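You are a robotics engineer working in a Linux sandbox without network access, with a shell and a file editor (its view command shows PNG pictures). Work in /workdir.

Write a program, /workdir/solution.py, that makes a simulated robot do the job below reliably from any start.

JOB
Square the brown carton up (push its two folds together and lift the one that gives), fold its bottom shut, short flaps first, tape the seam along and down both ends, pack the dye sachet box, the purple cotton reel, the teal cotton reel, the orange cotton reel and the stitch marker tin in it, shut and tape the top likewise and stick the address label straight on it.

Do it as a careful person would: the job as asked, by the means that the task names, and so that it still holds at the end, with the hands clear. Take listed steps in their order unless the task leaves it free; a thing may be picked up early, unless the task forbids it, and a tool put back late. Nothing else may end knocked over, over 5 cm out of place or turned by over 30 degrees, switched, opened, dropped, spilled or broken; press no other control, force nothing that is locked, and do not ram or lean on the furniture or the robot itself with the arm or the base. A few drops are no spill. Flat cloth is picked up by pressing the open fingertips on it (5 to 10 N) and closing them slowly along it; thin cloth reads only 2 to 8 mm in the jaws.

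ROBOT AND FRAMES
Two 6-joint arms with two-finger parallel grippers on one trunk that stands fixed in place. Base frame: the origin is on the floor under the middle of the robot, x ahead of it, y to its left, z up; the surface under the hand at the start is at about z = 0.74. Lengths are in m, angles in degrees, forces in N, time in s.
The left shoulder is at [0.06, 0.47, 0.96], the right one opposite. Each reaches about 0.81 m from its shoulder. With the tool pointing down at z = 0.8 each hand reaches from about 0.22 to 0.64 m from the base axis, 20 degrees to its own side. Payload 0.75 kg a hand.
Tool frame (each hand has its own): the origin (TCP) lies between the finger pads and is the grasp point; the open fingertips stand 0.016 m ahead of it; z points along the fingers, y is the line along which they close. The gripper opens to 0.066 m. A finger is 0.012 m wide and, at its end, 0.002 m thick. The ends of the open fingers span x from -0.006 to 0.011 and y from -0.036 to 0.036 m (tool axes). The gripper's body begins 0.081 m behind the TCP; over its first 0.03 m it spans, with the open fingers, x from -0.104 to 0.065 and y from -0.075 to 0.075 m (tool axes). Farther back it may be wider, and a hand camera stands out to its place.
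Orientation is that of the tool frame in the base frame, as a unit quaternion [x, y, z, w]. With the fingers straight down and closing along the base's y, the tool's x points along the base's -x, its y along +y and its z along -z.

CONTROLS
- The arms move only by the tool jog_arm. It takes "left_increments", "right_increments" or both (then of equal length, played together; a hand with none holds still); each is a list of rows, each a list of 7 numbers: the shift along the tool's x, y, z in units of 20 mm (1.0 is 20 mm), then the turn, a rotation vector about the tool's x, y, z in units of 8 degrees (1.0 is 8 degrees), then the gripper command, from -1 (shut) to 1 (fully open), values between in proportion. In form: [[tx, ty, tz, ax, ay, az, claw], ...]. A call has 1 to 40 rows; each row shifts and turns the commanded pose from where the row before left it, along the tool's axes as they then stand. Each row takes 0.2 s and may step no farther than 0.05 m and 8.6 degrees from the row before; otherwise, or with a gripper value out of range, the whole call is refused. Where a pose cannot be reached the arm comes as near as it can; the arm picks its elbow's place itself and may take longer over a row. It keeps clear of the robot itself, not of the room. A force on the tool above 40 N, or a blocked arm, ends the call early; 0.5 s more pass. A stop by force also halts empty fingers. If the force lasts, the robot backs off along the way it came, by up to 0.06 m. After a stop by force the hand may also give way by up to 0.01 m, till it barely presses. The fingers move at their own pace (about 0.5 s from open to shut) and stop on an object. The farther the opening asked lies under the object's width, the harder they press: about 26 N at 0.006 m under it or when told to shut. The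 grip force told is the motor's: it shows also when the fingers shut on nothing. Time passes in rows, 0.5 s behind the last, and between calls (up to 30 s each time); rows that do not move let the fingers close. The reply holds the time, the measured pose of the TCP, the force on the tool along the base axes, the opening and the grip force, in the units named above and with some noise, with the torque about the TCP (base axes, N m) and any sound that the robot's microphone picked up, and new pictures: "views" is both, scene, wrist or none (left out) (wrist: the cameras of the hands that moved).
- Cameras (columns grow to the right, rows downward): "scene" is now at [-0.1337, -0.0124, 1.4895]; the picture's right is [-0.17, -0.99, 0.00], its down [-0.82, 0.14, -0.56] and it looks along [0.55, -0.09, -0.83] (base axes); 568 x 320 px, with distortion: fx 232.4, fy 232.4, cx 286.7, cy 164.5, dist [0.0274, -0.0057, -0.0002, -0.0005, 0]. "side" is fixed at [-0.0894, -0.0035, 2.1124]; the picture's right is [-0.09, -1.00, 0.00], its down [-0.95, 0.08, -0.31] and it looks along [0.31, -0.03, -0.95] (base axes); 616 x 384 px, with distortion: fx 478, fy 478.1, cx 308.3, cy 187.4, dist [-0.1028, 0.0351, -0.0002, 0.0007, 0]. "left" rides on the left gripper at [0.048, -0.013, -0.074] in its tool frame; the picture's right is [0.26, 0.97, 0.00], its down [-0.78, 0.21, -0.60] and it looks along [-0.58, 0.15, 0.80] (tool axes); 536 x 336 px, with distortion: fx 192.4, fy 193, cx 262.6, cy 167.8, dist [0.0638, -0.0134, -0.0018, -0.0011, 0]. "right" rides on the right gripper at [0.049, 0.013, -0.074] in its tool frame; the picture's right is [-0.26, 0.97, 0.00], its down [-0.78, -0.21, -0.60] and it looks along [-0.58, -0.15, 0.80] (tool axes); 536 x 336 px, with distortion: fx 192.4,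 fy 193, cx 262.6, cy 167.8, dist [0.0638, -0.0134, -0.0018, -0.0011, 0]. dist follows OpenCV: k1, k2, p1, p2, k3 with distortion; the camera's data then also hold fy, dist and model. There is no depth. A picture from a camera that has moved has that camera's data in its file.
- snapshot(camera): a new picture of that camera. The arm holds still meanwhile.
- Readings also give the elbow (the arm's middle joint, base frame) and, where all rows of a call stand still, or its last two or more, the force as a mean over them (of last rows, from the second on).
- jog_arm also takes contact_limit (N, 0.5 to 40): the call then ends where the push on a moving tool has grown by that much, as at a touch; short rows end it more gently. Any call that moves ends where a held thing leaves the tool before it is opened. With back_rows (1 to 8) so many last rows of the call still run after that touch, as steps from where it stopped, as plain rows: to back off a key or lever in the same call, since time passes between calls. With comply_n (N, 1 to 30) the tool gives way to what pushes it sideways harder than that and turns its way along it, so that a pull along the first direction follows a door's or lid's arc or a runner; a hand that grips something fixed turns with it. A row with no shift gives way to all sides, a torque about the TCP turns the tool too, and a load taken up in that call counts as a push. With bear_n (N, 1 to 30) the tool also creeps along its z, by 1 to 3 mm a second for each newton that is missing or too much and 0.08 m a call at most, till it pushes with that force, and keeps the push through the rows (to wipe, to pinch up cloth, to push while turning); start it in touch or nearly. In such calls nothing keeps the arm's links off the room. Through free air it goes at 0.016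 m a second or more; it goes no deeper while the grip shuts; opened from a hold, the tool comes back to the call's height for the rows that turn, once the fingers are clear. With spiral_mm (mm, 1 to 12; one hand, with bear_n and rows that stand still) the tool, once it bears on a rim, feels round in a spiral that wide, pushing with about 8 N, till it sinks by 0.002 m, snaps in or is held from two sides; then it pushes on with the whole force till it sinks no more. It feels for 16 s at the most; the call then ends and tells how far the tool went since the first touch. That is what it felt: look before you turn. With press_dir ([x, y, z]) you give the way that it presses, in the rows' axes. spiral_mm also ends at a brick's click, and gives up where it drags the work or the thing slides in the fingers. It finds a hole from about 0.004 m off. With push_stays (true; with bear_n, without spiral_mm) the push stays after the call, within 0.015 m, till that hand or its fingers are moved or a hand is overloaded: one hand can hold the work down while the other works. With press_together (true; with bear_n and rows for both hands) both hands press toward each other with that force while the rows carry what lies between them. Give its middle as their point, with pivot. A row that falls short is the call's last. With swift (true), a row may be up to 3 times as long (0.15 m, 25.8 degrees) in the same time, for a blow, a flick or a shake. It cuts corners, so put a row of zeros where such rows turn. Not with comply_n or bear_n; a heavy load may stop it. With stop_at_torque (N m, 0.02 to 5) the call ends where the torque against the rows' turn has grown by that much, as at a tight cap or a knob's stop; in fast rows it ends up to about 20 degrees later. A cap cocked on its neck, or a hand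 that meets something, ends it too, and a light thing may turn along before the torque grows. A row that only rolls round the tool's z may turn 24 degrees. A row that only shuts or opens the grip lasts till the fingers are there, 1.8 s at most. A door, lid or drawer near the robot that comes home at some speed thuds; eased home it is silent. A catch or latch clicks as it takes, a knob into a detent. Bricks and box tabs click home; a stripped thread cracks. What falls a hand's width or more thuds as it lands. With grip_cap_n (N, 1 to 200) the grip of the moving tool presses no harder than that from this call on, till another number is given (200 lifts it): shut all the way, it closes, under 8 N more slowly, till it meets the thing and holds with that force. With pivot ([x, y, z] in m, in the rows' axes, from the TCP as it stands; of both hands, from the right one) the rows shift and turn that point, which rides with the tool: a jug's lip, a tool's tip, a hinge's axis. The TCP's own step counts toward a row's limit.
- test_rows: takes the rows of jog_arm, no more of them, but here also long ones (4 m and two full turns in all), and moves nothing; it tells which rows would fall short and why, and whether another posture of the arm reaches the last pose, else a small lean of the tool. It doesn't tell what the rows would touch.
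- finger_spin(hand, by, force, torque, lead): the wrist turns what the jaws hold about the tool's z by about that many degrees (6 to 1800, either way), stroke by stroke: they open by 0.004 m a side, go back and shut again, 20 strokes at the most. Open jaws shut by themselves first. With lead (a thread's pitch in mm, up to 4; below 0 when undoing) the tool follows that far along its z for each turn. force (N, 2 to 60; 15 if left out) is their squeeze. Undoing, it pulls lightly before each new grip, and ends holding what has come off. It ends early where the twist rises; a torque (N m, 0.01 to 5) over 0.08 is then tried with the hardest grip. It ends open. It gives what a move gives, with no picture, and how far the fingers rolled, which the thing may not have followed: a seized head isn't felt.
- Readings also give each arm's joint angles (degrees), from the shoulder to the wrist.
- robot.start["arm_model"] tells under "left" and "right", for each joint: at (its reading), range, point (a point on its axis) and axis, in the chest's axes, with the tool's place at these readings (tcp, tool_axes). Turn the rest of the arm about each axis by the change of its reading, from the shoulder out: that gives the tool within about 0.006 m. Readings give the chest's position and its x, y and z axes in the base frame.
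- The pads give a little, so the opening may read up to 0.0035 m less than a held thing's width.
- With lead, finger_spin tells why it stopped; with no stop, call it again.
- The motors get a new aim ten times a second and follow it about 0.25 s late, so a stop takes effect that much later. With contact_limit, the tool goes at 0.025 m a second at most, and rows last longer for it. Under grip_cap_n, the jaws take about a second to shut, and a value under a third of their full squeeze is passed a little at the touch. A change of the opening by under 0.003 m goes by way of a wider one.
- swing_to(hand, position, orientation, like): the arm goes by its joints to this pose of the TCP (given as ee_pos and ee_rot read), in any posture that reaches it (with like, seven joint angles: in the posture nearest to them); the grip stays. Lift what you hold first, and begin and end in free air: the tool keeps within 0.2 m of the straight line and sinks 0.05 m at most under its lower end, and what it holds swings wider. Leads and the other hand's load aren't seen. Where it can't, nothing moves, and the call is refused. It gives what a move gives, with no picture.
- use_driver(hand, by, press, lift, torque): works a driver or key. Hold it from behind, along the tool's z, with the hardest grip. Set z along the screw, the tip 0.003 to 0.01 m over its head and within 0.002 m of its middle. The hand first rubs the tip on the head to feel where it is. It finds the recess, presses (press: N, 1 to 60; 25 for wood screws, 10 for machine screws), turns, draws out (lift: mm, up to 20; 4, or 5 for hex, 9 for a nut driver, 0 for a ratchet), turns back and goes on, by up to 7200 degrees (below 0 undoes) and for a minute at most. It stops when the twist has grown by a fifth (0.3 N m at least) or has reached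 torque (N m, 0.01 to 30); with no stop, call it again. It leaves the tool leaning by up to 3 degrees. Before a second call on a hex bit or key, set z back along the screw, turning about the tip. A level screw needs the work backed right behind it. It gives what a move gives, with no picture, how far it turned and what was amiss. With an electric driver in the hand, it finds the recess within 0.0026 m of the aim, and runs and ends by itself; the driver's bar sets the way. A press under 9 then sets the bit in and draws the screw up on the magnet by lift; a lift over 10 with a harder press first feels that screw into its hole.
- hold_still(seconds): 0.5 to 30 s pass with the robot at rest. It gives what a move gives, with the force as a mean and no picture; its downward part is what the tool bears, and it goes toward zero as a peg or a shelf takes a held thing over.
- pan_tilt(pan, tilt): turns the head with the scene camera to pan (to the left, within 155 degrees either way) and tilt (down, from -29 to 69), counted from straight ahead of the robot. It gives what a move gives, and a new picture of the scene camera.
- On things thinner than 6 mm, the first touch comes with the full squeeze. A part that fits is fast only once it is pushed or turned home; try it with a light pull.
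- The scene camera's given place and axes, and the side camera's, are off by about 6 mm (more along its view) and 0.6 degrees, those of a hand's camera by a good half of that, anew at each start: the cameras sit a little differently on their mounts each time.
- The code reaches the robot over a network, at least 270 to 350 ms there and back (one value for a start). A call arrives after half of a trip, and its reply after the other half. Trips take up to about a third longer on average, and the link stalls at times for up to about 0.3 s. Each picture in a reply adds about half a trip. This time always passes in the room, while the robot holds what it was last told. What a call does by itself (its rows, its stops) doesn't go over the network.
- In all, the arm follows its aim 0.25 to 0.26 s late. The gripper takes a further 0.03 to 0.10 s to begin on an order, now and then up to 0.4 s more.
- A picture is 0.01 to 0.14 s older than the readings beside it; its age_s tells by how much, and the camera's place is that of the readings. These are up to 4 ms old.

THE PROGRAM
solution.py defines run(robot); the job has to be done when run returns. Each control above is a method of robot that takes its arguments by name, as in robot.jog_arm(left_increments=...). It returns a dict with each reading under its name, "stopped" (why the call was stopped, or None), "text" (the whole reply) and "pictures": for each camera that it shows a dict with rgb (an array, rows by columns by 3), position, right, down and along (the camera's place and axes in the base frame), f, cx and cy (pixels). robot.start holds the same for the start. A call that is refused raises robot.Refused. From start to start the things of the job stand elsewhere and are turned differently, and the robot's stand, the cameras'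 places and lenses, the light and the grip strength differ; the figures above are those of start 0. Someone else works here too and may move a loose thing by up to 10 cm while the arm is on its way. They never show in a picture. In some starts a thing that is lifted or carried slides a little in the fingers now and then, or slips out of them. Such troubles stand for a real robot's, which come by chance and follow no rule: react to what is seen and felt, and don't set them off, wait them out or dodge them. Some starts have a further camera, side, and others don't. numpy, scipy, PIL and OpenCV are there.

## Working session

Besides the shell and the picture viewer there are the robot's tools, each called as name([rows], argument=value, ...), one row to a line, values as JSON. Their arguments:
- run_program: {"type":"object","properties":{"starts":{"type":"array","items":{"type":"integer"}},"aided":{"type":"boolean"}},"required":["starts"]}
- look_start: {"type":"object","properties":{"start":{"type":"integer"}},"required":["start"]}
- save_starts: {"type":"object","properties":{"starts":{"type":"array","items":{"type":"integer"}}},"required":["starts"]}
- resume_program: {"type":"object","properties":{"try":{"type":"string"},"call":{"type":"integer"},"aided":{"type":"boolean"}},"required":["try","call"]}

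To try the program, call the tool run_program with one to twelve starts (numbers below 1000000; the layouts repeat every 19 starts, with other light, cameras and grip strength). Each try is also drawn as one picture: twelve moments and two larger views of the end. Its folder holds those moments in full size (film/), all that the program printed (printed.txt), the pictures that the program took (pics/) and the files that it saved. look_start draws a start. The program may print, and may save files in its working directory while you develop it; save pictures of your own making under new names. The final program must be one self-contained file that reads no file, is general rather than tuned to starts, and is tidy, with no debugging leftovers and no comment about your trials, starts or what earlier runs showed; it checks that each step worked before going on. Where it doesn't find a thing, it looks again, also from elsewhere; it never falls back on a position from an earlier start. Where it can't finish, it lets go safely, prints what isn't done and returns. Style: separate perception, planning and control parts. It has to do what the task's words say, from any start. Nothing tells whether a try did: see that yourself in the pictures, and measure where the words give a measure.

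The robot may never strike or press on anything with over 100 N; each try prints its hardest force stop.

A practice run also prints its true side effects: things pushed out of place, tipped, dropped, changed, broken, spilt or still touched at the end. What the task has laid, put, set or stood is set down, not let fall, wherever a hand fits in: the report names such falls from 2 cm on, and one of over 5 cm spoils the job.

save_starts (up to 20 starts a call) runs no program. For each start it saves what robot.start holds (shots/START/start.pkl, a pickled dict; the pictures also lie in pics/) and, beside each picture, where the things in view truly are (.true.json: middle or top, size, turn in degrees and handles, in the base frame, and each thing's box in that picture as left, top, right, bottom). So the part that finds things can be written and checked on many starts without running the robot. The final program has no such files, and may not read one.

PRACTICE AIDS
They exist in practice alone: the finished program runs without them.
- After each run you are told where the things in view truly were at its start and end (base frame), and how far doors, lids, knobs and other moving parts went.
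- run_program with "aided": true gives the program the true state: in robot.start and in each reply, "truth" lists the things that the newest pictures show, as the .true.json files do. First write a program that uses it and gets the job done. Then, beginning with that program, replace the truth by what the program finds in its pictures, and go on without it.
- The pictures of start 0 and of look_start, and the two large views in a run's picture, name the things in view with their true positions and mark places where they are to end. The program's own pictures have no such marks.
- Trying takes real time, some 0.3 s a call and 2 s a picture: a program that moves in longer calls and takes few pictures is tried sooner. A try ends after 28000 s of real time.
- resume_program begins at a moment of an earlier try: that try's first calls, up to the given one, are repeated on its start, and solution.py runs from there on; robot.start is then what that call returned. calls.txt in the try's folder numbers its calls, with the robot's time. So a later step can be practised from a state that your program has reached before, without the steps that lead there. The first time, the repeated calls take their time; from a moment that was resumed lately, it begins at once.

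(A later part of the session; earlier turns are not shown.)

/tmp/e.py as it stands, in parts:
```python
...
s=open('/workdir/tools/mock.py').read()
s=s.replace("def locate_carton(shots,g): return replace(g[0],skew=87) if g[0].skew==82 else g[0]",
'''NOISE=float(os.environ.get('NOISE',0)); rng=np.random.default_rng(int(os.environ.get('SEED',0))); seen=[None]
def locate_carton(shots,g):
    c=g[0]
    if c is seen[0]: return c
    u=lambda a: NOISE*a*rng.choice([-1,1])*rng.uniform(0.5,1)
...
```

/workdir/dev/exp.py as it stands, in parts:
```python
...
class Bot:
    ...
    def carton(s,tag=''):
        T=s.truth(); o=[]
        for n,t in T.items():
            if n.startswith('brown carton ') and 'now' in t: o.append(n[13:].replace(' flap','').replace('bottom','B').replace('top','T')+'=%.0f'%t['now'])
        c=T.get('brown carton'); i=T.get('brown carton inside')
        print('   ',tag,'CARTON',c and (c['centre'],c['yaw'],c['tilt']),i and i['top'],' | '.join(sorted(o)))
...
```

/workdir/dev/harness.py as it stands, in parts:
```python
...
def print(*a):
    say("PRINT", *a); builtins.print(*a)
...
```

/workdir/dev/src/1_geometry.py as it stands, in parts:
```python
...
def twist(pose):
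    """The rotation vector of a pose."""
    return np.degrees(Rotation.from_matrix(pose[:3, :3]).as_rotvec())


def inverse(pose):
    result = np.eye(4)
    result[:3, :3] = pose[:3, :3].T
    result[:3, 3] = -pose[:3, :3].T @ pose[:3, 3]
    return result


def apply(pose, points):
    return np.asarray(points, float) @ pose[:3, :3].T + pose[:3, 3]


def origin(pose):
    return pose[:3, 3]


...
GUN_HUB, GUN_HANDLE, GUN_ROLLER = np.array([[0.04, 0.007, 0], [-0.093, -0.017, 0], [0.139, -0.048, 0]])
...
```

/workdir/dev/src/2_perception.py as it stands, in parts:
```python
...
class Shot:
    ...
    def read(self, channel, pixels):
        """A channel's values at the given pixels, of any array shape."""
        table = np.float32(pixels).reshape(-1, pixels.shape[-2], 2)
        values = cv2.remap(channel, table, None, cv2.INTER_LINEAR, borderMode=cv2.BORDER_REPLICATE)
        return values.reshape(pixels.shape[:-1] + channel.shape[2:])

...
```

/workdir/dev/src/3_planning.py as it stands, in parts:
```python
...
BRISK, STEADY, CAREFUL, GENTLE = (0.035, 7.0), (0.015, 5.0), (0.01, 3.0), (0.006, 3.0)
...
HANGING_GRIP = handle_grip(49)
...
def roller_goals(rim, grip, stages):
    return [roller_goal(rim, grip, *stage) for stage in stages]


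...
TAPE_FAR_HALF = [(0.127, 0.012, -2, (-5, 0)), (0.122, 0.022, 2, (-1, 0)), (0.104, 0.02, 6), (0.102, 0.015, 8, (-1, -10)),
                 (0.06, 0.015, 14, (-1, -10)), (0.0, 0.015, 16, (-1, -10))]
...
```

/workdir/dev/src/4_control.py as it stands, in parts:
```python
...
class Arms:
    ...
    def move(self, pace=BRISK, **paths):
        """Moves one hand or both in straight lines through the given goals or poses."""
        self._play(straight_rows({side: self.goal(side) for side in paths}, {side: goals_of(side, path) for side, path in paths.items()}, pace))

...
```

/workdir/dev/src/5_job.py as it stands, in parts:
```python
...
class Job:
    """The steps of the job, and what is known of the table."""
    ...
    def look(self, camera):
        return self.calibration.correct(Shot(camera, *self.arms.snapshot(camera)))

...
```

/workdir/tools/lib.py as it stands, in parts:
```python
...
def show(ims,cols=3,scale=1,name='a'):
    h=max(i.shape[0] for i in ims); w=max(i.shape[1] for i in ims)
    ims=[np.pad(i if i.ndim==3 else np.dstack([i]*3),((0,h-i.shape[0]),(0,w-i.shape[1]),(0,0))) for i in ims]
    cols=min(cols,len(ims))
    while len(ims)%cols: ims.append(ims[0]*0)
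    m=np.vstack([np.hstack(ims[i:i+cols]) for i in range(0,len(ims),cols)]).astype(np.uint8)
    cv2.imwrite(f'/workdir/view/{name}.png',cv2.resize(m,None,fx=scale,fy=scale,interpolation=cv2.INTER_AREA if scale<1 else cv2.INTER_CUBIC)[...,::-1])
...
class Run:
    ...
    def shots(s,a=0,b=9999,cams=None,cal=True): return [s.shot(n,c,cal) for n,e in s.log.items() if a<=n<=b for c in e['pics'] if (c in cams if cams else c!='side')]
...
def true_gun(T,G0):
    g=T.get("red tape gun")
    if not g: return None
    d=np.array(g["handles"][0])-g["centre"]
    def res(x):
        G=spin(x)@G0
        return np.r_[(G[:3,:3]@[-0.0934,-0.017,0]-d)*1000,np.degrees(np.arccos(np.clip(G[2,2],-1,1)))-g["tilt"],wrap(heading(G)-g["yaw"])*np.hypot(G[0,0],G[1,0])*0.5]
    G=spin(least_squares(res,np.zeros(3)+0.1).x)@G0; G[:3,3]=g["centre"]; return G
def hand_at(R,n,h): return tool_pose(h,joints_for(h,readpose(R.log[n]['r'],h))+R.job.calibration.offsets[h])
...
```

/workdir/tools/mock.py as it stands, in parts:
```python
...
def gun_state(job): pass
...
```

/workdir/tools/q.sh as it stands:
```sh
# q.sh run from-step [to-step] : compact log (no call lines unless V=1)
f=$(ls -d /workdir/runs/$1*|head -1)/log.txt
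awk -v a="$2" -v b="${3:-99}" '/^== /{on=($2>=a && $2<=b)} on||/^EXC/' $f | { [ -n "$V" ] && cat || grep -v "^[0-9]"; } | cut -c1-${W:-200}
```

```bash
cd /workdir; cat dev/src/2_perception.py | sed -n 1,493p
```

```text
# ======================================================================================
# Perception
# ======================================================================================

TABLE_COLOUR = np.array([0.8, 0.92, 1.0])
WORKTOP = grid(np.arange(0.24, 0.5, 0.01), np.arange(-0.5, 0.3, 0.01), (TABLE,))


def ramp(value, low, high):
    """0 at low and 1 at high, linear between them."""
    return np.clip((value - low) / (high - low), 0, 1).astype(np.float32)


class Shot:
    """One picture with its camera. Until calibrated, the camera is where the robot says."""

    def __init__(self, name, picture, joints=None):
        self.name, self.joints, self.rgb = name, joints, picture["rgb"]
        self.pose = aimed(picture["position"], picture["along"], np.array(picture["right"]))
        self.mount = self.pose if joints is None else inverse(tool_pose(name, joints)) @ self.pose
        self.focal = np.array([picture["f"], picture.get("fy", picture["f"])])
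        self.centre = np.array([picture["cx"], picture["cy"]])
        self.distortion = picture.get("dist", (0.0,) * 5)
        self.gains = np.ones(3)

    @property
    def eye(self):
        return origin(self.pose)

    def locate(self, offsets, mount_error):
        """Moves the camera to where the arm's joint offsets and the error of its mount put it."""
        carrier = np.eye(4) if self.joints is None else tool_pose(self.name, self.joints + offsets)
        self.pose = carrier @ self.mount @ shift(*mount_error[:3]) @ spin(mount_error[3:])

    def project(self, points):
        local = (points - self.eye) @ self.pose[:3, :3]
        x, y = np.moveaxis(local[..., :2] / np.maximum(local[..., 2:], 1e-3), -1, 0)
        k1, k2, p1, p2, k3 = self.distortion
        r2 = np.minimum(x * x + y * y, 3.5)
        radial = 1 + r2 * (k1 + r2 * (k2 + r2 * k3))
        bent = [x * radial + 2 * p1 * x * y + p2 * (r2 + 2 * x * x), y * radial + p1 * (r2 + 2 * y * y) + 2 * p2 * x * y]
        return np.stack(bent, axis=-1) * self.focal + self.centre

    def shows(self, points):
        pixels = self.project(points)
        inside = np.all((pixels >= 1) & (pixels <= np.array(self.rgb.shape[1::-1]) - 2), axis=-1)
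        return inside & ((points - self.eye) @ self.pose[:3, 2] > 0.02)

    def read(self, channel, pixels):
        """A channel's values at the given pixels, of any array shape."""
        table = np.float32(pixels).reshape(-1, pixels.shape[-2], 2)
        values = cv2.remap(channel, table, None, cv2.INTER_LINEAR, borderMode=cv2.BORDER_REPLICATE)
        return values.reshape(pixels.shape[:-1] + channel.shape[2:])

    def at(self, channel, points):
        """A channel's values at points in space; 0 where they are out of the picture."""
        return self.read(channel, self.project(points)) * self.shows(points)

    @cached_property
    def untoned(self):
        """The picture, smoothed, with the camera's flattening of bright colours undone."""
        linear = (np.float32(self.rgb) / 255)**2.2
        return cv2.GaussianBlur((linear / (1 - 0.65 * linear))**(1 / 2.2), (0, 0), 0.7)

    def worktop(self):
        """The colours seen where the table's top is."""
        points = WORKTOP[self.shows(WORKTOP)]
        return self.read(self.untoned, self.project(points)) if len(points) else np.zeros((0, 3))

    def table_colour(self):
        """The colour that the bare table has in this picture."""
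        colours = self.worktop()
        total = colours.sum(axis=1)
        pale = (total > 0.7 * np.percentile(total, 80)) & (colours[:, 0] - colours[:, 2] < 0.07 * total)
        return np.median(colours[pale], axis=0)

    @cached_property
    def colour(self):
        """The picture, balanced and exposed so that the table has its true colour."""
        colours = self.worktop() * self.gains / TABLE_COLOUR
        exposures = colours.mean(axis=1)
        table = (np.ptp(colours, axis=1) < 0.12 * exposures) & (exposures > 0.5)
        exposure = np.median(exposures[table]) if table.sum() > 60 else 1.0
        return np.float32(self.untoned * self.gains / exposure)

    @cached_property
    def light(self):
        return self.colour.mean(axis=2)

    @cached_property
    def warmth(self):
        """About 0.2 on card, 0 on white and grey, and -0.07 on the table."""
        return (self.colour[..., 0] - self.colour[..., 2]) / (3 * self.light + 0.15)

    @cached_property
    def card(self):
        """1 on card and other warm colours, -1 on light or cold ones, 0 on the dark arms, which may hide card."""
        light = ramp(self.warmth, 0.1, 0.05) * ramp(self.light, 0.45, 0.6)
        cold = ramp(self.warmth, -0.02, -0.05) * ramp(self.light, 0.2, 0.3)
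        return ramp(self.warmth, 0.075, 0.13) * ramp(self.light, 0.1, 0.2) - np.maximum(light, cold)

    @cached_property
    def hues(self):
        """For each colour that the things have, how much a pixel is of it, from 0 to 1."""
        red, green, blue = np.moveaxis(self.colour / (3 * self.light[..., None] + 0.15), -1, 0)
        lit = ramp(self.light, 0.35, 0.5)
        hues = {"purple": ramp(np.minimum(red, blue) - green, 0.03, 0.1),
                "teal": ramp(np.minimum(green, blue) - red, 0.1, 0.19) * ramp(self.light, 0.15, 0.25),
                "orange": ramp(red - blue, 0.25, 0.33) * ramp(green - blue, 0.06, 0.12),
                "red": ramp(red - green, 0.15, 0.27) * ramp(np.abs(green - blue), 0.1, 0.06),
                "bright": ramp(self.light, 0.5, 1.0)}
        plain = 1 - np.maximum.reduce([hues[name] for name in ("purple", "teal", "orange", "red")])
        paleness = ramp(self.warmth, -0.055, -0.02)
        hues["white"] = paleness * ramp(self.warmth, 0.15, 0.11) * plain * ramp(self.light, 0.5, 0.75)
        hues["table"] = (1 - paleness) * plain * lit
        return hues


# ---- Finding a shape in views from above ---------------------------------------------

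class Chart:
    """A square grid of cells on a level plane, onto which pictures and shapes are drawn."""

    def __init__(self, centre, half, cell):
        self.centre, self.cell, self.middle = np.array(centre, float), cell, int(round(half / cell))
        steps = np.arange(-self.middle, self.middle + 1) * cell
        self.points = self.centre + np.stack([*np.meshgrid(steps, steps), np.zeros((len(steps),) * 2)], axis=-1)

    def shadow(self, boxes, eye):
        """The cells that blocks cover as seen from eye."""
        mask = np.zeros(self.points.shape[:2], np.uint8)
        for box in boxes:
            rays = box.corners() - eye
            spots = eye + rays * ((self.centre[2] - eye[2]) / np.minimum(rays[:, 2], -0.02))[:, None]
            cells = ((spots - self.centre)[:, :2] / self.cell + self.middle) * 16
            cv2.fillConvexPoly(mask, cv2.convexHull(np.int32(np.round(cells))), 1, shift=4)
        return np.float32(mask)


def correlate(values, template):
    return cv2.filter2D(values, -1, template, borderType=cv2.BORDER_CONSTANT)


@dataclass(frozen=True)
class Patch:
    """A level part of a pattern, and how much each hue seen there speaks for the thing.

    It is the band from inner to outer round a rectangle, which may be as small as a point.
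    """
    height: float
    hues: dict
    outer: float
    inner: float = -1.0
    half: tuple = (0.0, 0.0)
    centre: tuple = (0.0, 0.0)

    def stencil(self, chart, yaw):
        distance = outside(np.abs(apply(turn(Z, -yaw), chart.points)[..., :2] - self.centre) - self.half)
        cover = ramp(np.minimum(self.outer - distance, distance - self.inner), -chart.cell / 2, chart.cell / 2)
        return cover / cover.sum()

    def size(self):
        return length(self.centre) + length(self.half) + self.outer


def reel_pattern(hue):
    top, radius = TABLE + REEL[2], REEL[0] / 2
    return [Patch(top, {hue: 0.5, "white": -0.2, "table": -0.5}, radius, 0.016), Patch(top, {hue: -0.3, "white": 0.2}, 0.015),
            Patch(TABLE + REEL[2] / 2, {hue: 0.3, "table": -0.3}, radius),
            Patch(TABLE + REEL[2] / 2, {hue: -0.3, "table": 0.2}, radius + 0.025, radius + 0.01)]


def dye_box_pattern():
    long, short, height = ITEMS["dye sachet box"]
    half = (long / 2, short / 2)
    inside, around = {"white": 0.3, "purple": 0.3, "table": -0.3}, {"white": -0.2, "purple": -0.2, "table": 0.2}
    return [Patch(TABLE + height, {"purple": 0.5}, 0, half=half)] + [
        patch for level in (TABLE, TABLE + height) for patch in (Patch(level, inside, 0, half=half), Patch(level, around, 0.012, 0, half))]


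def tin_pattern():
    """A white lid; the side is bare metal, which mirrors what is near."""
    top, radius = TABLE + TIN[2], TIN[0] / 2
    coloured = dict.fromkeys(("purple", "teal", "orange", "red"), -0.6)
    return [Patch(top, {"white": 0.7, "table": -0.6, **coloured}, radius), Patch(top, {"white": -0.6, "table": 0.2}, radius + 0.012, radius),
            Patch(TABLE, {"white": 0.1, "table": -0.1}, radius)]


LABEL_HALF = (LABEL_LENGTH / 2, LABEL_WIDTH / 2)
PATTERNS = {
    "purple cotton reel": reel_pattern("purple"),
    "teal cotton reel": reel_pattern("teal"),
    "orange cotton reel": reel_pattern("orange"),
    "dye sachet box": dye_box_pattern(),
    "stitch marker tin": tin_pattern(),
    "address label": [Patch(LABEL_HEIGHT, {"white": 0.4, "table": -0.4}, 0, half=LABEL_HALF),
                      Patch(LABEL_HEIGHT, {"bright": 0.6}, 0, -0.007, LABEL_HALF),
                      Patch(LABEL_HEIGHT, {"bright": -0.6, "white": -0.1}, 0.01, 0, LABEL_HALF)],
    "tape gun": [Patch(TABLE + 0.055, {"red": 0.4, "orange": -0.3, "table": -0.3}, 0.038, centre=GUN_HUB[:2]),
                 Patch(TABLE + 0.055, {"orange": 0.3, "red": -0.3, "table": -0.3}, ROLL_RADIUS, 0.039, centre=GUN_HUB[:2]),
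                 Patch(TABLE + 0.03, {"red": 0.4, "table": -0.4}, 0, half=(0.06, 0.0115), centre=GUN_HANDLE[:2]),
                 Patch(TABLE + 0.03, {"red": -0.3}, 0.02, 0, (0.06, 0.0115), GUN_HANDLE[:2])],
    "leaflet": [Patch(TABLE, {"white": 0.6, "table": -0.6}, 0, half=(0.01, 0.21), centre=(0.01, 0)),
                Patch(TABLE, {"white": -0.6, "table": 0.4}, 0, half=(0.01, 0.21), centre=(-0.01, 0)),
                Patch(TABLE, {"white": -0.2}, 0, half=(0.01, 0.02), centre=(0.01, 0.235)),
                Patch(TABLE, {"white": -0.2}, 0, half=(0.01, 0.02), centre=(0.01, -0.235))],
}
TURNS = {"dye sachet box": range(-90, 90, 10), "address label": range(-42, 43, 6), "tape gun": range(-60, 61, 5),
         "leaflet": range(-30, 31, 3)}


def match(shots, pattern, centre, radius, yaws, cell, others=()):
    """The pose on the table where a pattern fits the pictures best, and its best score in any one of them.

    What the pictures show of the other things does not count.
    """
    size = max(patch.size() for patch in pattern)
    charts = {patch.height: Chart((*centre[:2], patch.height), radius + size, cell) for patch in pattern}
    chart, stencil = Chart((*centre[:2], TABLE), radius + size, cell), Chart((0, 0, 0), size + cell, cell)
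    allowed = length(chart.points - chart.centre) <= radius
    for box in others:
        allowed &= box.distance(chart.points + 0.01 * Z) > 0.012
    distances = [length(chart.points - shot.eye) for shot in shots]
    sharpness = [np.maximum(ramp((shot.eye[2] - TABLE) / far, 0.5, 0.65), ramp(far, 0.28, 0.22)) for shot, far in zip(shots, distances)]
    worth = {height: [sharp * (1 - level.shadow(others, shot.eye)) for shot, sharp in zip(shots, sharpness)]
             for height, level in charts.items()}
    views = [[shot.at(sum(weight * shot.hues[hue] for hue, weight in patch.hues.items()), charts[patch.height].points) * share
              for shot, share in zip(shots, worth[patch.height])] for patch in pattern]
    best = (-np.inf, (0, 0), 0)
    for yaw in yaws:
        score = sum(correlate(np.float32(sum(seen)), patch.stencil(stencil, yaw)) for patch, seen in zip(pattern, views))
        index = np.unravel_index(np.argmax(np.where(allowed, score, -np.inf)), allowed.shape)
        best = max(best, (score[index], index, yaw), key=lambda entry: entry[0])
    _, index, yaw = best
    singly = sum(np.array([correlate(np.float32(view), patch.stencil(stencil, yaw))[index] for view in seen])
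                 for patch, seen in zip(pattern, views))
    return placed(*chart.points[index], yaw), singly.max() * allowed[index]


def find(shots, name, centre, radius, others=(), least=0.35):
    """Where the named thing stands within radius of centre, among the blocks of other things; None if it does not show."""
    yaws = TURNS.get(name, (0,))
    pose, _ = match(shots, PATTERNS[name], centre, radius, yaws, 0.004, others)
    yaws = heading(pose) + np.linspace(-0.75, 0.75, 7) * (yaws[1] - yaws[0]) if name in TURNS else yaws
    pose, score = match(shots, PATTERNS[name], origin(pose), 0.008, yaws, 0.001 if name != "leaflet" else 0.003, others)
    find.score, find.pose = score, pose  #DEV
    return pose if score > least else None


def table_top(shot):
    """The part of the table that is seen to be there, as a flat block."""
    chart = Chart((0.4, -0.1, TABLE), 0.8, 0.005)
    bare = (shot.at(shot.hues["table"] * (shot.light > 0.58), chart.points) > 0.4) & (np.abs(chart.points[..., 0] - 0.4) < 0.2)
    _, parts, sizes, _ = cv2.connectedComponentsWithStats(cv2.morphologyEx(np.uint8(bare), cv2.MORPH_OPEN, np.ones((3, 3))))
    points = chart.points[(parts > 0) & (sizes[parts, cv2.CC_STAT_AREA] > 400)]
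    (near, right), (_, left) = np.percentile(points[:, :2], (1, 99), axis=0)
    return block(shift((near + 0.8) / 2, (left + right) / 2, TABLE), (0.8 - near, left - right, 0.0))


def search_carton(shots, carton, radius, turns):
    """The carton shifted by up to radius and turned by one of the turns to where most card shows."""
    centre = origin(carton.pose)
    chart, stencil = Chart(centre, 0.3 + radius, 0.005), Chart(centre, 0.3, 0.005)
    views = [shot.at(shot.card, chart.points) for shot in shots]
    within = length(chart.points - centre) <= radius
    best = (-np.inf, carton)
    for angle in turns:
        turned = replace(carton, pose=placed(*centre, angle) @ shift(*-centre) @ carton.pose)
        panels, score = turned.panels(), 0
        for shot, view in zip(shots, views):
            inside = stencil.shadow(panels, shot.eye)
            border = cv2.dilate(inside, np.ones((9, 9))) - inside
            score = score + correlate(view, (inside - border) / max(inside.sum(), 1))
        cell = np.unravel_index(np.argmax(np.where(within, score, -np.inf)), within.shape)
        if score[cell] > best[0]:
            best = (score[cell], replace(turned, pose=shift(*chart.points[cell] - centre) @ turned.pose))
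    return best[1]


# ---- Fitting a model of blocks to the outline of the card ----------------------------

def edge_points(boxes, spacing=0.008):
    """Points along the long edges of blocks: the block's index, the point in its frame, the edge's axis."""
    index, local, axis = [], [], []
    for number, box in enumerate(boxes):
        for along in np.flatnonzero(box.half > spacing):
            shares = [(-1, 1)] * 3
            shares[along] = np.linspace(-0.9, 0.9, int(2 * box.half[along] / spacing))
            points = grid(*shares) * box.half
            index += [number] * len(points)
            axis += [along] * len(points)
            local.append(points)
    return np.array(index), np.vstack(local), np.array(axis)


def place_points(boxes, index, local):
    poses = np.array([box.pose for box in boxes])[index]
    return np.einsum("nij,nj->ni", poses[:, :3, :3], local) + poses[:, :3, 3]


@dataclass
class Outline:
    """Points of a model's outline in a picture, and where along its normals the card was seen to end."""
    index: np.ndarray
    local: np.ndarray
    normal: np.ndarray
    seen: np.ndarray

    def misfit(self, shot, boxes):
        """In pixels."""
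        return np.sum((shot.project(place_points(boxes, self.index, self.local)) - self.seen) * self.normal, axis=1)


def trace_outline(shot, boxes, reach, sign):
    """Looks for the end of the card within reach pixels of the model's outline; with sign -1 the card is outside of it."""
    index, local, axis = edge_points(boxes)
    points = place_points(boxes, index, local)
    poses = np.array([box.pose for box in boxes])[index]
    outward = np.cross(points - shot.eye, poses[np.arange(len(axis)), :3, axis])
    outward *= (np.sign(np.sum(outward * (points - poses[:, :3, 3]), axis=1)) / (length(outward) + 1e-9))[:, None]
    pixel = length(points - shot.eye)[:, None] / shot.focal[0]
    keep = shot.shows(points)
    for probe, box in itertools.product((points + 0.0002 * outward, points + 4 * pixel * outward), boxes):
        keep &= ~box.hit(shot.eye, probe)
    if not keep.any():
        return Outline(index[keep], local[keep], np.zeros((0, 2)), np.zeros((0, 2)))
    start = shot.project(points[keep])
    tangent = shot.project(points[keep] + 1e-3 * poses[np.arange(len(axis)), :3, axis][keep]) - start
    normal = tangent[:, ::-1] * (-1, 1) / (length(tangent)[:, None] + 1e-9)
    normal *= np.sign(np.sum((shot.project((points + 1e-3 * outward)[keep]) - start) * normal, axis=1))[:, None]
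    steps = np.arange(-reach - 3, reach + 4)
    lines = start[:, None] + steps[:, None] * normal[:, None]
    warmth, card = sign * shot.read(shot.warmth, lines), sign * shot.read(shot.card, lines)
    slope = warmth[:, 2:-4] - warmth[:, 4:-2]
    merit = slope * (card[:, :-6] > 0.5) * (card[:, 6:] < -0.5) * (1 - 0.5 * np.abs(steps[3:-3]) / reach)
    row, best = np.arange(len(start)), np.clip(merit.argmax(axis=1), 1, 2 * reach - 1)
    before, peak, after = (slope[row, best + step] for step in (-1, 0, 1))
    fine = np.clip(0.5 * (before - after) / np.minimum(before - 2 * peak + after, -1e-6), -0.5, 0.5)
    found = merit[row, best] > 0.02
    seen = start + (best - reach + fine)[:, None] * normal
    return Outline(index[keep][found], local[keep][found], normal[found], seen[found])


def fit_outline(shots, build, spread, reaches, sign=1, noise=3.0):
    """The parameters that bring a model's outline onto the card's in all pictures.

    build(parameters) returns the model's blocks and may move the cameras. The parameters
    start at 0 and are expected to be within spread. Returns them, and for each picture
    the misfits of its outline points.
    """
    x = np.zeros(len(spread))
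    for reach in reaches:
        boxes = build(x * spread)
        outlines = [trace_outline(shot, boxes, reach, sign) for shot in shots]

        def misfits(values):
            model = build(values * spread)
            return [outline.misfit(shot, model) for shot, outline in zip(shots, outlines)]

        first = np.concatenate(misfits(x))
        slopes = np.column_stack([np.concatenate(misfits(x + 0.01 * axis)) - first for axis in np.eye(len(x))]) / 0.01
        step = np.zeros(len(x))
        for scale in np.geomspace(reach, max(0.7, reach / 6), 6):
            weighted = slopes.T / (noise**2 * (1 + ((first + slopes @ step) / scale)**2))
            step = -np.linalg.solve(weighted @ slopes + np.eye(len(x)), weighted @ first + x)
        x += step
    return x * spread, misfits(x)


def covers(shots, carton):
    """Whether the carton's model covers the card in the pictures, and little else.

    The top of the upright carton does not count, since other things may show there.
    """
    chart = Chart(origin(carton.pose), 0.3, 0.003)
    ignored = [BASE_PLATE] + [block(carton.rim, (0.2, 0.145, 0))] * (carton.lower == SHUT)
    inside, around = [], []
    for shot in shots:
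        shadow = chart.shadow(carton.panels(), shot.eye)
        card = shot.at(shot.card, chart.points) * (1 - chart.shadow(ignored, shot.eye))
        inside.append(card[cv2.erode(shadow, np.ones((3, 3))) > 0])
        around.append(card[cv2.dilate(shadow, np.ones((9, 9))) > cv2.dilate(shadow, np.ones((5, 5)))])
    inside, around = (np.mean(card > 0.5) / (np.mean(np.abs(card) > 0.5) + 1e-9) for card in map(np.concatenate, (inside, around)))
    covers.last = f"in {inside:.3f} around {around:.2f}"  #DEV
    return inside > 0.94 and around < 0.35


def confirmed(shots, carton, misfits):
    """Whether the carton's model covers the card, and the card ends at the model's outline."""
    close = np.abs(np.concatenate(misfits)) < 2
    covers(shots, carton), say("      confirm", covers.last, close.sum(), "%.2f" % (close.sum() / max(1, len(close))))  #DEV
    return covers(shots, carton) and close.sum() > max(60, 0.75 * len(close))


def nudged(carton, x, y, yaw):
    """The carton shifted on the table and turned about its middle."""
    centre = origin(carton.pose)
    return replace(carton, pose=placed(*centre + (x, y, 0), yaw) @ shift(*-centre) @ carton.pose)


def locate_carton(shots, guesses):
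    """The carton as the pictures show it, starting from the first of the guesses that leads there; else None."""
    for (radius, turns), guess in itertools.product(((0.02, range(-8, 9, 4)), (0.16, range(-40, 41, 5))), guesses):
        start = search_carton(shots, guess, radius, turns)
        flaps = [1e-3 if guess.lying or guess.upper == SHUT else 3 if abs(angle) < 10 else 10 for angle in guess.upper]

        def varied(values):
            moved = nudged(start, *values[:3])
            return replace(moved, skew=start.skew + values[3], upper=tuple(np.round(start.upper + values[4:], 2))).resting()

        spread = np.array([0.015, 0.015, 5, 6] + flaps)
        values, misfits = fit_outline(shots, lambda values: varied(values).panels(), spread, (16, 10, 6, 3))
        if confirmed(shots, varied(values), misfits):
            return varied(values)
    return None


def taped_shares(shots, rim):
    """How much of the tape's lane is warmer than the card beside it: down the -x end, along the seam and down the +x end."""
    across, down = np.linspace(-0.012, 0.012, 5), np.linspace(-0.015, -0.04, 6)
    lanes = [(grid((-HALF_LENGTH,), across, down), -X), (grid(np.linspace(-0.1, 0.1, 21), across, (0,)), Z),
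             (grid((HALF_LENGTH,), across, down), X)]
    shares = []
    for points, normal in lanes:
        taped = np.zeros(len(points), bool)
        for shot in shots:
            if unit(apply(inverse(rim), shot.eye) - points.mean(axis=0)) @ normal > 0.15:
                lane, *beside = (shot.at(shot.warmth, apply(rim, points + aside * Y)) for aside in (0, -0.048, 0.048))
                taped |= lane > np.maximum(np.median(beside, axis=1).max(), 0.17) + 0.04
                say("      lane", shot.name, normal, np.percentile(lane, (5, 50, 95)).round(2), np.median(beside, axis=1).round(2))  #DEV
        shares.append(taped.mean())
    return np.array(shares)


def locate_gun(shots, tcp, grip):
    """How the hand at tcp holds the gun, as the TCP's pose in the gun's frame; None if it does not show."""
    def varied(values):
        return shift(*origin(grip) + values[:3]) @ spin(values[3:]) @ shift(*-origin(grip)) @ grip

    spread = np.array([0.004, 0.002, 0.004, 0.7, 5, 0.7])
    values, misfits = fit_outline(shots, lambda values: gun_blocks(tcp @ inverse(varied(values))), spread, (20, 12, 6, 3))
    close = np.abs(np.concatenate(misfits)) < 2
    say("      gun fit", values, [len(m) for m in misfits], close.mean())  #DEV
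    return varied(values) if close.sum() > max(15, 0.6 * len(close)) else None


def locate_label(shots, frame, tilting):
    """The label's pose in a frame near which it is expected, in front of card; None if it does not show."""
    def build(values):
        return [Box(frame @ placed(*values[:4]) @ spin([*values[4:], 0]), np.array([*LABEL_HALF, 1e-4]))]

    spread = np.array([0.008, 0.008, tilting / 2000, 8, tilting / 2, tilting])
    values, misfits = fit_outline(shots, build, spread, (24, 12, 6, 3), sign=-1)
    close = np.abs(np.concatenate(misfits)) < 2
    say("      label fit", values, [len(m) for m in misfits], close.sum())  #DEV
    return placed(*values[:2], 0, values[3]) if close.sum() > max(10, 0.6 * len(close)) else None


# ---- Calibration ---------------------------------------------------------------------

@dataclass
class Calibration:
    """How the arms' joints and the cameras differ from what the robot tells, and the cameras' colour gains."""
    offsets: dict = field(default_factory=lambda: {name: np.zeros(6) for name in SIDES + ("scene",)})
    mounts: dict = field(default_factory=lambda: {name: np.zeros(6) for name in SIDES + ("scene",)})
    gains: dict = field(default_factory=dict)

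    def balance(self, shots):
        """Sets the gains of the shots' cameras from the colour of the table."""
        for name in {shot.name for shot in shots}:
            self.gains[name] = TABLE_COLOUR / np.median([shot.table_colour() for shot in shots if shot.name == name], axis=0)

    def correct(self, shot):
        shot.locate(self.offsets[shot.name], self.mounts[shot.name])
        shot.gains = self.gains.get(shot.name, shot.gains)
        return shot

    def solve(self, shots, flat):
        """Fits offsets and mounts to the flat carton's outline; returns that carton and the misfits."""
        joint, mount = [0.8] * 3 + [2.5] * 3, [0.003] * 3 + [0.35] * 3
        spread = np.array([0.02, 0.02, 3] + 2 * (joint + mount) + [0.006] * 3 + [0.6] * 3)

        def build(values):
            self.offsets["left"], self.mounts["left"], self.offsets["right"], self.mounts["right"], \
                self.mounts["scene"] = values[3:].reshape(5, 6)
            for shot in shots:
                self.correct(shot)
            return nudged(flat, *values[:3]).panels()

        values, misfits = fit_outline(shots, build, spread, (40, 24, 12, 6, 3))
        return nudged(flat, *values[:3]), misfits
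```

```bash
cd /workdir; cat > tools/gunerr.py <<'E'
# gunerr.py RUN... : gun's true pose against the hand, in the gun's frame, at each roll stage
exec(open('/workdir/tools/lib.py').read())
for name in sys.argv[1:]:
    R=Run(name); print(R.name)
    rim=None
    for n,e in R.log.items():
        if e['name']=='snapshot' and 'gun_state' in e['where'][0]+e['where'][1]:
            T={t['name']:t for t in e['r'].get('truth',[])}
            H=hand_at(R,n,'right'); G0=H@inverse(HANGING_GRIP); G=true_gun(T,G0)
            if G is None: continue
            D=inverse(G0)@G
            gp=origin(HANGING_GRIP)
            snd=[l for l in R.log[n-1]['r']['text'].split('\n') if l.startswith('heard')]
            print(n,'rot(e,f,g)',np.round(twist(D),1),'grip shift',np.round((apply(D,gp)-gp)*1000).astype(int),'roller',np.round((apply(D,GUN_ROLLER)-GUN_ROLLER)*1000).astype(int),'o%.4f'%e['r']['right_opening'],'g%.0f'%e['r']['right_grasp_force'],snd[0][7:] if snd else '')
E
python3 tools/gunerr.py 078_start6 078_start7 | cut -c1-150
```

```text
078_start6
181 rot(e,f,g) [-3.4 -1.1 -0. ] grip shift [6 5 9] roller [ 5  5 14] o0.0217 g27 
185 rot(e,f,g) [ 5.  -0.1  5.4] grip shift [7 5 8] roller [ 9 23  6] o0.0226 g27 rip, rip
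187 rot(e,f,g) [ 1.3 -1.4  1.2] grip shift [9 4 6] roller [10  7 10] o0.0217 g27 rip, rip, rip, rip
192 rot(e,f,g) [-0.5 -1.6  0.5] grip shift [10  4  4] roller [10  5  9] o0.0217 g27 rip, rip, rip
194 rot(e,f,g) [ 2.8 -3.2 -6.5] grip shift [13  2  3] roller [  8 -20  12] o0.0232 g27 rip, rip
196 rot(e,f,g) [ 4.5 -4.  -7.8] grip shift [11  3  4] roller [  4 -24  14] o0.0236 g27 snap
198 rot(e,f,g) [ 4.  -3.8 -7.4] grip shift [11  3  4] roller [  5 -23  13] o0.0232 g27 
376 rot(e,f,g) [ 2.  -3.1 -0.2] grip shift [ 8  5 13] roller [ 7  4 22] o0.0217 g27 
380 rot(e,f,g) [ 0.3 -3.3  6.4] grip shift [ 7  5 12] roller [ 9 26 23] o0.0223 g27 rip, snap, rip, rip
382 rot(e,f,g) [-6.1 -8.1  6.4] grip shift [10  5 11] roller [ 9 29 40] o0.0223 g26 rip
387 rot(e,f,g) [-4.2 -4.9  0.3] grip shift [11  5  9] roller [10  7 27] o0.0214 g27 snap
389 rot(e,f,g) [ 2.  -8.5 -5.5] grip shift [14  2 10] roller [  7 -17  37] o0.0220 g27 rip, snap, rip
391 rot(e,f,g) [ 11.1 -15.5  -6.3] grip shift [12  1 12] roller [ -1 -26  55] o0.0229 g27 snap
393 rot(e,f,g) [  9.4 -12.8  -2.1] grip shift [12  3 12] roller [ 5 -8 48] o0.0208 g27 
438 rot(e,f,g) [-1.4 -4.   0.3] grip shift [ 6  4 13] roller [ 5  6 27] o0.0217 g27 
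442 rot(e,f,g) [-2.  -3.5  6.3] grip shift [ 7  5 14] roller [ 8 27 26] o0.0223 g27 rip, snap, rip, rip
444 rot(e,f,g) [-5.8 -8.5  6. ] grip shift [ 8  5 11] roller [ 7 27 42] o0.0220 g27 rip, rip
449 rot(e,f,g) [-4.7 -5.   0.7] grip shift [10  5 10] roller [ 9  9 29] o0.0217 g27 snap
451 rot(e,f,g) [ 2.5 -7.9 -6.1] grip shift [13  1 10] roller [  6 -20  35] o0.0220 g27 rip, snap, rip
453 rot(e,f,g) [ 10.8 -15.4  -6.6] grip shift [10  2 12] roller [ -3 -26  55] o0.0229 g27 snap
455 rot(e,f,g) [ 10.  -13.5  -1.4] grip shift [10  3 12] roller [ 3 -7 50] o0.0205 g27 
500 rot(e,f,g) [ 0.5 -2.   0.3] grip shift [ 4  5 11] roller [ 3  6 18] o0.0217 g27 
504 rot(e,f,g) [ 0.1 -2.1  6.4] grip shift [ 3  4 10] roller [ 5 26 17] o0.0229 g27 rip, rip
506 rot(e,f,g) [-2.7 -3.3  1.5] grip shift [7 4 8] roller [ 6 10 21] o0.0217 g27 rip, rip, rip, rip
511 rot(e,f,g) [-0.5 -3.1  1. ] grip shift [8 5 6] roller [ 7  8 17] o0.0217 g27 rip, rip, rip
513 rot(e,f,g) [ 2.3 -6.1 -5.5] grip shift [10  2  5] roller [  5 -16  24] o0.0229 g26 rip
515 rot(e,f,g) [ 4.6 -7.5 -6.8] grip shift [9 4 6] roller [  1 -21  28] o0.0232 g27 snap, rip, snap
517 rot(e,f,g) [ 4.6 -7.8 -6.4] grip shift [8 5 6] roller [  1 -18  29] o0.0229 g27 
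078_start7
185 rot(e,f,g) [-0.9  1.9  0.3] grip shift [ 4  1 -1] roller [ 5  2 -7] o0.0216 g33 
189 rot(e,f,g) [3.1 2.5 5.4] grip shift [ 5  0 -2] roller [  7  19 -11] o0.0224 g33 rip, rip
191 rot(e,f,g) [0.5 1.5 1.1] grip shift [ 6  0 -2] roller [ 6  3 -7] o0.0216 g32 rip, rip, rip, rip
196 rot(e,f,g) [0.2 1.9 1.4] grip shift [ 6  0 -2] roller [ 7  4 -8] o0.0216 g33 rip, rip, rip
198 rot(e,f,g) [ 0.6  1.3 -3.8] grip shift [ 8 -1 -2] roller [  6 -14  -7] o0.0224 g33 rip, rip
200 rot(e,f,g) [ 1.8 -0.2 -6.3] grip shift [ 7  0 -1] roller [  2 -21  -2] o0.0232 g33 snap
202 rot(e,f,g) [ 0.8  1.7 -5.5] grip shift [ 7 -1 -1] roller [  3 -19  -8] o0.0228 g33 
391 rot(e,f,g) [1.2 3.6 0.3] grip shift [ 4  1 -4] roller [  4   2 -17] o0.0216 g33 
395 rot(e,f,g) [-2.6  3.1  3.8] grip shift [ 4  0 -3] roller [  6  14 -13] o0.0220 g33 rip, rip
397 rot(e,f,g) [-1.1  3.3  1.8] grip shift [ 5  0 -4] roller [  6   6 -14] o0.0218 g33 rip, rip, rip, rip
402 rot(e,f,g) [0.7 3.1 1.4] grip shift [ 7 -1 -4] roller [  8   4 -15] o0.0216 g33 rip, rip, rip
404 rot(e,f,g) [-0.3  3.5 -4. ] grip shift [ 8  0 -4] roller [  5 -14 -16] o0.0224 g33 rip, rip, snap, rip
406 rot(e,f,g) [-0.8  3.2 -5.3] grip shift [ 8  1 -4] roller [  4 -17 -14] o0.0228 g32 snap
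408 rot(e,f,g) [-2.1  3.6 -5.2] grip shift [ 7 -1 -4] roller [  3 -18 -15] o0.0226 g33 
```

```bash
cd /workdir; cat tools/mk.py; cat > dev/x_fine.py <<'E'
def _roll(self, stages, pace=GENTLE):
    fine = stages is TAPE_FAR_HALF
    if fine: stages = stages[:4] + [(0.085, 0.015, 10.5, (-1, -10))] + stages[4:5] + [(0.03, 0.015, 15, (-1, -10))] + stages[5:]
    for part in ([[s] for s in stages] if fine else [stages]):
        self.arms.sounds.clear()
        self.arms.move(pace, right=roller_goals(self.carton.rim, self.gun_grip, part))
        gun_state(self)
        if fine: self.look("left")
    if fine: raise SystemError("enough")
Job.roll = _roll
E
python3 tools/mk.py tries=1 from=078_start6:15 extra=dev/x_fine.py
```

```text
# mk.py [final] [stop=N] [watch=scene|both] [from=RUN:STEP] [extra=file] -> solution.py
import sys,glob,pickle,base64,py_compile
o=dict(a.split('=') if '=' in a else (a,1) for a in sys.argv[1:])
src=''.join(open(f).read() for f in sorted(glob.glob('/workdir/dev/src/[1-5]_*.py')))
if 'final' in o: src=''.join(l for l in src.splitlines(True) if '#DEV' not in l)
else:
    st=None
    if 'from' in o:
        r,k=o['from'].split(':'); run=glob.glob(f'/workdir/runs/{r}*')[0]; D=pickle.load(open(run+'/log.pkl','rb')); m=dict(k=99,n=D['log'][-1]['n'],name='end',job=D['job']) if k=='end' else D['marks'][int(k)]
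        st=base64.b64encode(pickle.dumps(m)).decode(); print('resume',run.split('/')[-1],'call',m['n'],'step',m['name'])
    src+=open('/workdir/dev/harness.py').read()+f"\nSTOP={o.get('stop',99)}\nTRIES={o.get('tries',6)}\nWATCH={o.get('watch')!r}\nSTATE={st!r}\n"
    if 'extra' in o: src+=open(o['extra']).read()
open('/workdir/solution.py','w').write(src); py_compile.compile('/workdir/solution.py',doraise=True)
resume 078_start6 call 360 step tape the top
```

resume_program(try="078_start6", call=360, aided=true)

```text
start 6: the program ran to its end; ended at 896 s after 44 calls; force stops 0; side effects: yarn carton back top is still touched; yarn carton front top is still touched; yarn gun is still touched; picture: runs/079_start6/film.png
truly, at the start (base frame, m): dye sachet box middle [0.313, 0.285, 0.755], turned -116.0 degrees; brown carton inside top [0.254, -0.166, 0.818], turned -92.0 degrees; purple cotton reel middle [0.429, 0.284, 0.761], turned -66.0 degrees; teal cotton reel middle [0.257, 0.033, 0.761], turned 114.0 degrees; orange cotton reel middle [0.341, 0.02, 0.761], turned 35.0 degrees; stitch marker tin middle [0.298, 0.162, 0.753], turned 166.0 degrees; address label middle [0.47, 0.099, 0.815], turned -81.0 degrees; brown carton left wall middle [0.3, -0.133, 0.748], turned to 2.0 degrees (shut 90.0, open 0.0); brown carton left top flap middle [0.385, -0.136, 0.748], turned to 0.0 degrees (shut 90.0, open 0.0); label feeder middle [0.496, 0.103, 0.777], turned -81.0 degrees; brown carton front top flap middle [0.387, -0.172, 0.742], turned to 0.0 degrees (shut 90.0, open 0.0); brown carton left bottom flap middle [0.215, -0.13, 0.748], turned to 0.0 degrees (shut 90.0, open 0.0); brown carton front bottom flap middle [0.21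, -0.165, 0.742], turned to 0.0 degrees (shut 90.0, open 0.0); leaflet middle [0.601, -0.2, 0.873], turned -86.0 degrees; brown carton back wall middle [0.293, -0.318, 0.751], turned to 178.0 degrees (shut 90.0, open 0.0); brown carton back top flap middle [0.382, -0.321, 0.751], turned to 0.0 degrees (shut 90.0, open 0.0)
truly, at the end (base frame, m): brown carton middle [0.388, -0.034, 0.792], turned -43.0 degrees; dye sachet box middle [0.294, -0.097, 0.761], turned -132.0 degrees; brown carton inside top [0.336, -0.09, 0.748], turned -43.0 degrees; purple cotton reel middle [0.324, -0.143, 0.767], turned -123.0 degrees; teal cotton reel middle [0.362, -0.096, 0.766], turned -116.0 degrees; orange cotton reel middle [0.355, -0.045, 0.766], turned 146.0 degrees; stitch marker tin middle [0.357, -0.071, 0.801], turned -103.0 degrees; address label middle [0.47, 0.099, 0.815], turned -81.0 degrees; brown carton left top flap middle [0.284, -0.04, 0.83], turned to 104.3 degrees (shut 90.0, open 0.0); brown carton left wall middle [0.256, -0.016, 0.792], turned to 87.5 degrees (shut 90.0, open 0.0); red tape gun middle [0.349, -0.103, 1.006], turned -60.0 degrees; brown carton front top flap middle [0.362, -0.062, 0.842], turned to 90.7 degrees (shut 90.0, open 0.0); brown carton back top flap middle [0.314, -0.123, 0.842], turned to 90.7 degrees (shut 90.0, open 0.0); brown carton left bottom flap middle [0.285, -0.041, 0.745], turned to 89.8 degrees (shut 90.0, open 0.0); brown carton back wall middle [0.288, -0.151, 0.792], turned to 92.5 degrees (shut 90.0, open 0.0); brown carton front bottom flap middle [0.362, -0.062, 0.742], turned to 90.1 degrees (shut 90.0, open 0.0)
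truly, parts that move: brown carton left wall turns from 90 (shut) to 0 (open) degrees: 2 at the start, 2 to 135 on the way, 87.5 at the end; brown carton left top flap turns from 90 (shut) to 0 (open) degrees: 0 at the start, 0 to 172 on the way, 104.3 at the end; brown carton front top flap turns from 90 (shut) to 0 (open) degrees: 0 at the start, -79.2 to 90.7 on the way, 90.7 at the end; brown carton left bottom flap turns from 90 (shut) to 0 (open) degrees: 0 at the start, 0 to 172 on the way, 89.8 at the end; brown carton front bottom flap turns from 90 (shut) to 0 (open) degrees: 0 at the start, -1.5 to 90.7 on the way, 90.1 at the end; brown carton back wall turns from 90 (shut) to 0 (open) degrees: 178 at the start, 45 to 178 on the way, 92.5 at the end; brown carton back top flap turns from 90 (shut) to 0 (open) degrees: 0 at the start, -78.6 to 90.7 on the way, 90.7 at the end; brown carton back bottom flap turns from 90 (shut) to 0 (open) degrees: 0 at the start, -1.5 to 90.7 on the way, 90.1 at the end
```

```bash
cd /workdir; V=1 W=150 tools/q.sh 079_start6 15 15 | grep -v "lane\|confirm in\|before in\|None 0\|TEXT heard" | tail -24; python3 tools/gunerr.py 079_start6 | cut -c1-150; python3 - <<'E'
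exec(open('/workdir/tools/lib.py').read())
R=Run('079_start6'); S=[s for s in R.shots(380,999,['left'])]
show([cv2.resize(s.rgb[20:230,130:400],None,fx=1.5,fy=1.5,interpolation=cv2.INTER_CUBIC) for s in S],4)
E
```

```text
373 t860 lay_tape:2315 jog_ | l [ 0.275 -0.026  0.92 ] e[1 0 0] r0.4
374 t863 lay_tape:2316 jog_ | l [ 0.275 -0.025  0.861] e[0 1 2] r0.3 F[-3  8 22] T0.11
375 t866 lay_tape:2317 jog_ | r [ 0.477 -0.204  0.998] e[ 0 -1 -4] r0.3 o0.0217
   >> roller [150 -21 -45] believed [145  -1 -39] lean -2 []
      gun fit [-0.0084 -0.0001 -0.0066  0.0997  3.0536  0.0646] [59, 44] 0.8640776699029126
379 t871 lay_tape:2321 jog_ | r [ 0.465 -0.178  1.036] e[-9 14 -8] r2.1 F[  6  -1 -12] T1.05 o0.0223
   >> roller [133  -2 -10] believed [107   3  -6] lean 0 ['rip', 'snap', 'rip', 'rip']
381 t873 lay_tape:2322 jog_ | r [ 0.461 -0.177  1.052] e[-7 10 -5] r2.8 F[  3   0 -10] T0.30 o0.0223
   >> roller [131  -4   5] believed [106   2   9] lean 1 []
384 t876 lay_tape:2322 jog_ | r [ 0.453 -0.172  1.065] e[-1  2 -4] r1.2 F[ 5  3 -8] T0.32 o0.0220
   >> roller [141  -5  16] believed [116   2  18] lean 7 []
387 t879 lay_tape:2322 jog_ | r [ 0.431 -0.152  1.065] e[ 1  0 -4] r0.6 o0.0220
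   >> roller [124  -7  15] believed [103   1  16] lean 10 []
390 t882 lay_tape:2322 jog_ | r [ 0.427 -0.152  1.054] e[ 3 -7 -9] r1.3 F[8 3 2] T0.29 o0.0217
   >> roller [132 -14   6] believed [112  -6   6] lean 13 []
393 t885 lay_tape:2322 jog_ | r [ 0.412 -0.138  1.055] e[  7 -10  -9] r2.6 F[ 6  0 -1] T0.76 o0.0223
   >> roller [129 -14   8] believed [105  -7   7] lean 19 ['rip']
396 t888 lay_tape:2322 jog_ | r [ 0.393 -0.117  1.05 ] e[ 16 -15 -13] r5.4 F[  0 -12  -3] T1.22 o0.0226
   >> roller [127 -15   9] believed [98 -7  5] lean 26 []
399 t891 lay_tape:2322 jog_ | r [ 0.355 -0.08   1.057] e[ 2 -1 -5] r1.7 F[-2 -9  1] T0.36 o0.0223
   >> roller [ 63 -25  16] believed [36  0 10] lean 22 []
402 t895 lay_tape:2322 jog_ | r [ 0.33  -0.056  1.056] e[ 2  0 -6] r1.4 F[-2 -8  1] T0.36 o0.0223
   >> roller [ 33 -30  17] believed [5 0 9] lean 24 []
EXC SystemError enough @ tape:2304 lay_tape:2322 _roll:2532
079_start6
376 rot(e,f,g) [ 2.1 -2.7 -0.2] grip shift [ 7  6 12] roller [ 6  5 20] o0.0217 g27 
380 rot(e,f,g) [ 0.3 -3.   6.2] grip shift [ 7  5 12] roller [ 9 26 23] o0.0223 g27 rip, snap, rip, rip
382 rot(e,f,g) [-1.1 -3.1  6. ] grip shift [ 7  5 12] roller [ 9 26 23] o0.0223 g27 
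385 rot(e,f,g) [-3.2 -3.1  5.5] grip shift [ 8  5 13] roller [ 9 24 24] o0.0220 g27 
388 rot(e,f,g) [-2.4 -3.8  4.6] grip shift [10  5 12] roller [11 21 26] o0.0220 g28 
391 rot(e,f,g) [-2.7 -3.7  4.3] grip shift [ 9  4 12] roller [10 20 26] o0.0217 g27 
394 rot(e,f,g) [-0.4 -3.8  5.8] grip shift [10  4 12] roller [11 24 25] o0.0223 g27 rip
397 rot(e,f,g) [-2.1 -4.1  6.9] grip shift [11  4 12] roller [12 28 26] o0.0226 g27 
400 rot(e,f,g) [-7.1 -8.7  5.4] grip shift [ 9  5 11] roller [ 8 27 43] o0.0223 g27 
403 rot(e,f,g) [ -8.4 -10.2   5.9] grip shift [ 9  5 11] roller [ 6 29 48] o0.0223 g27 
```

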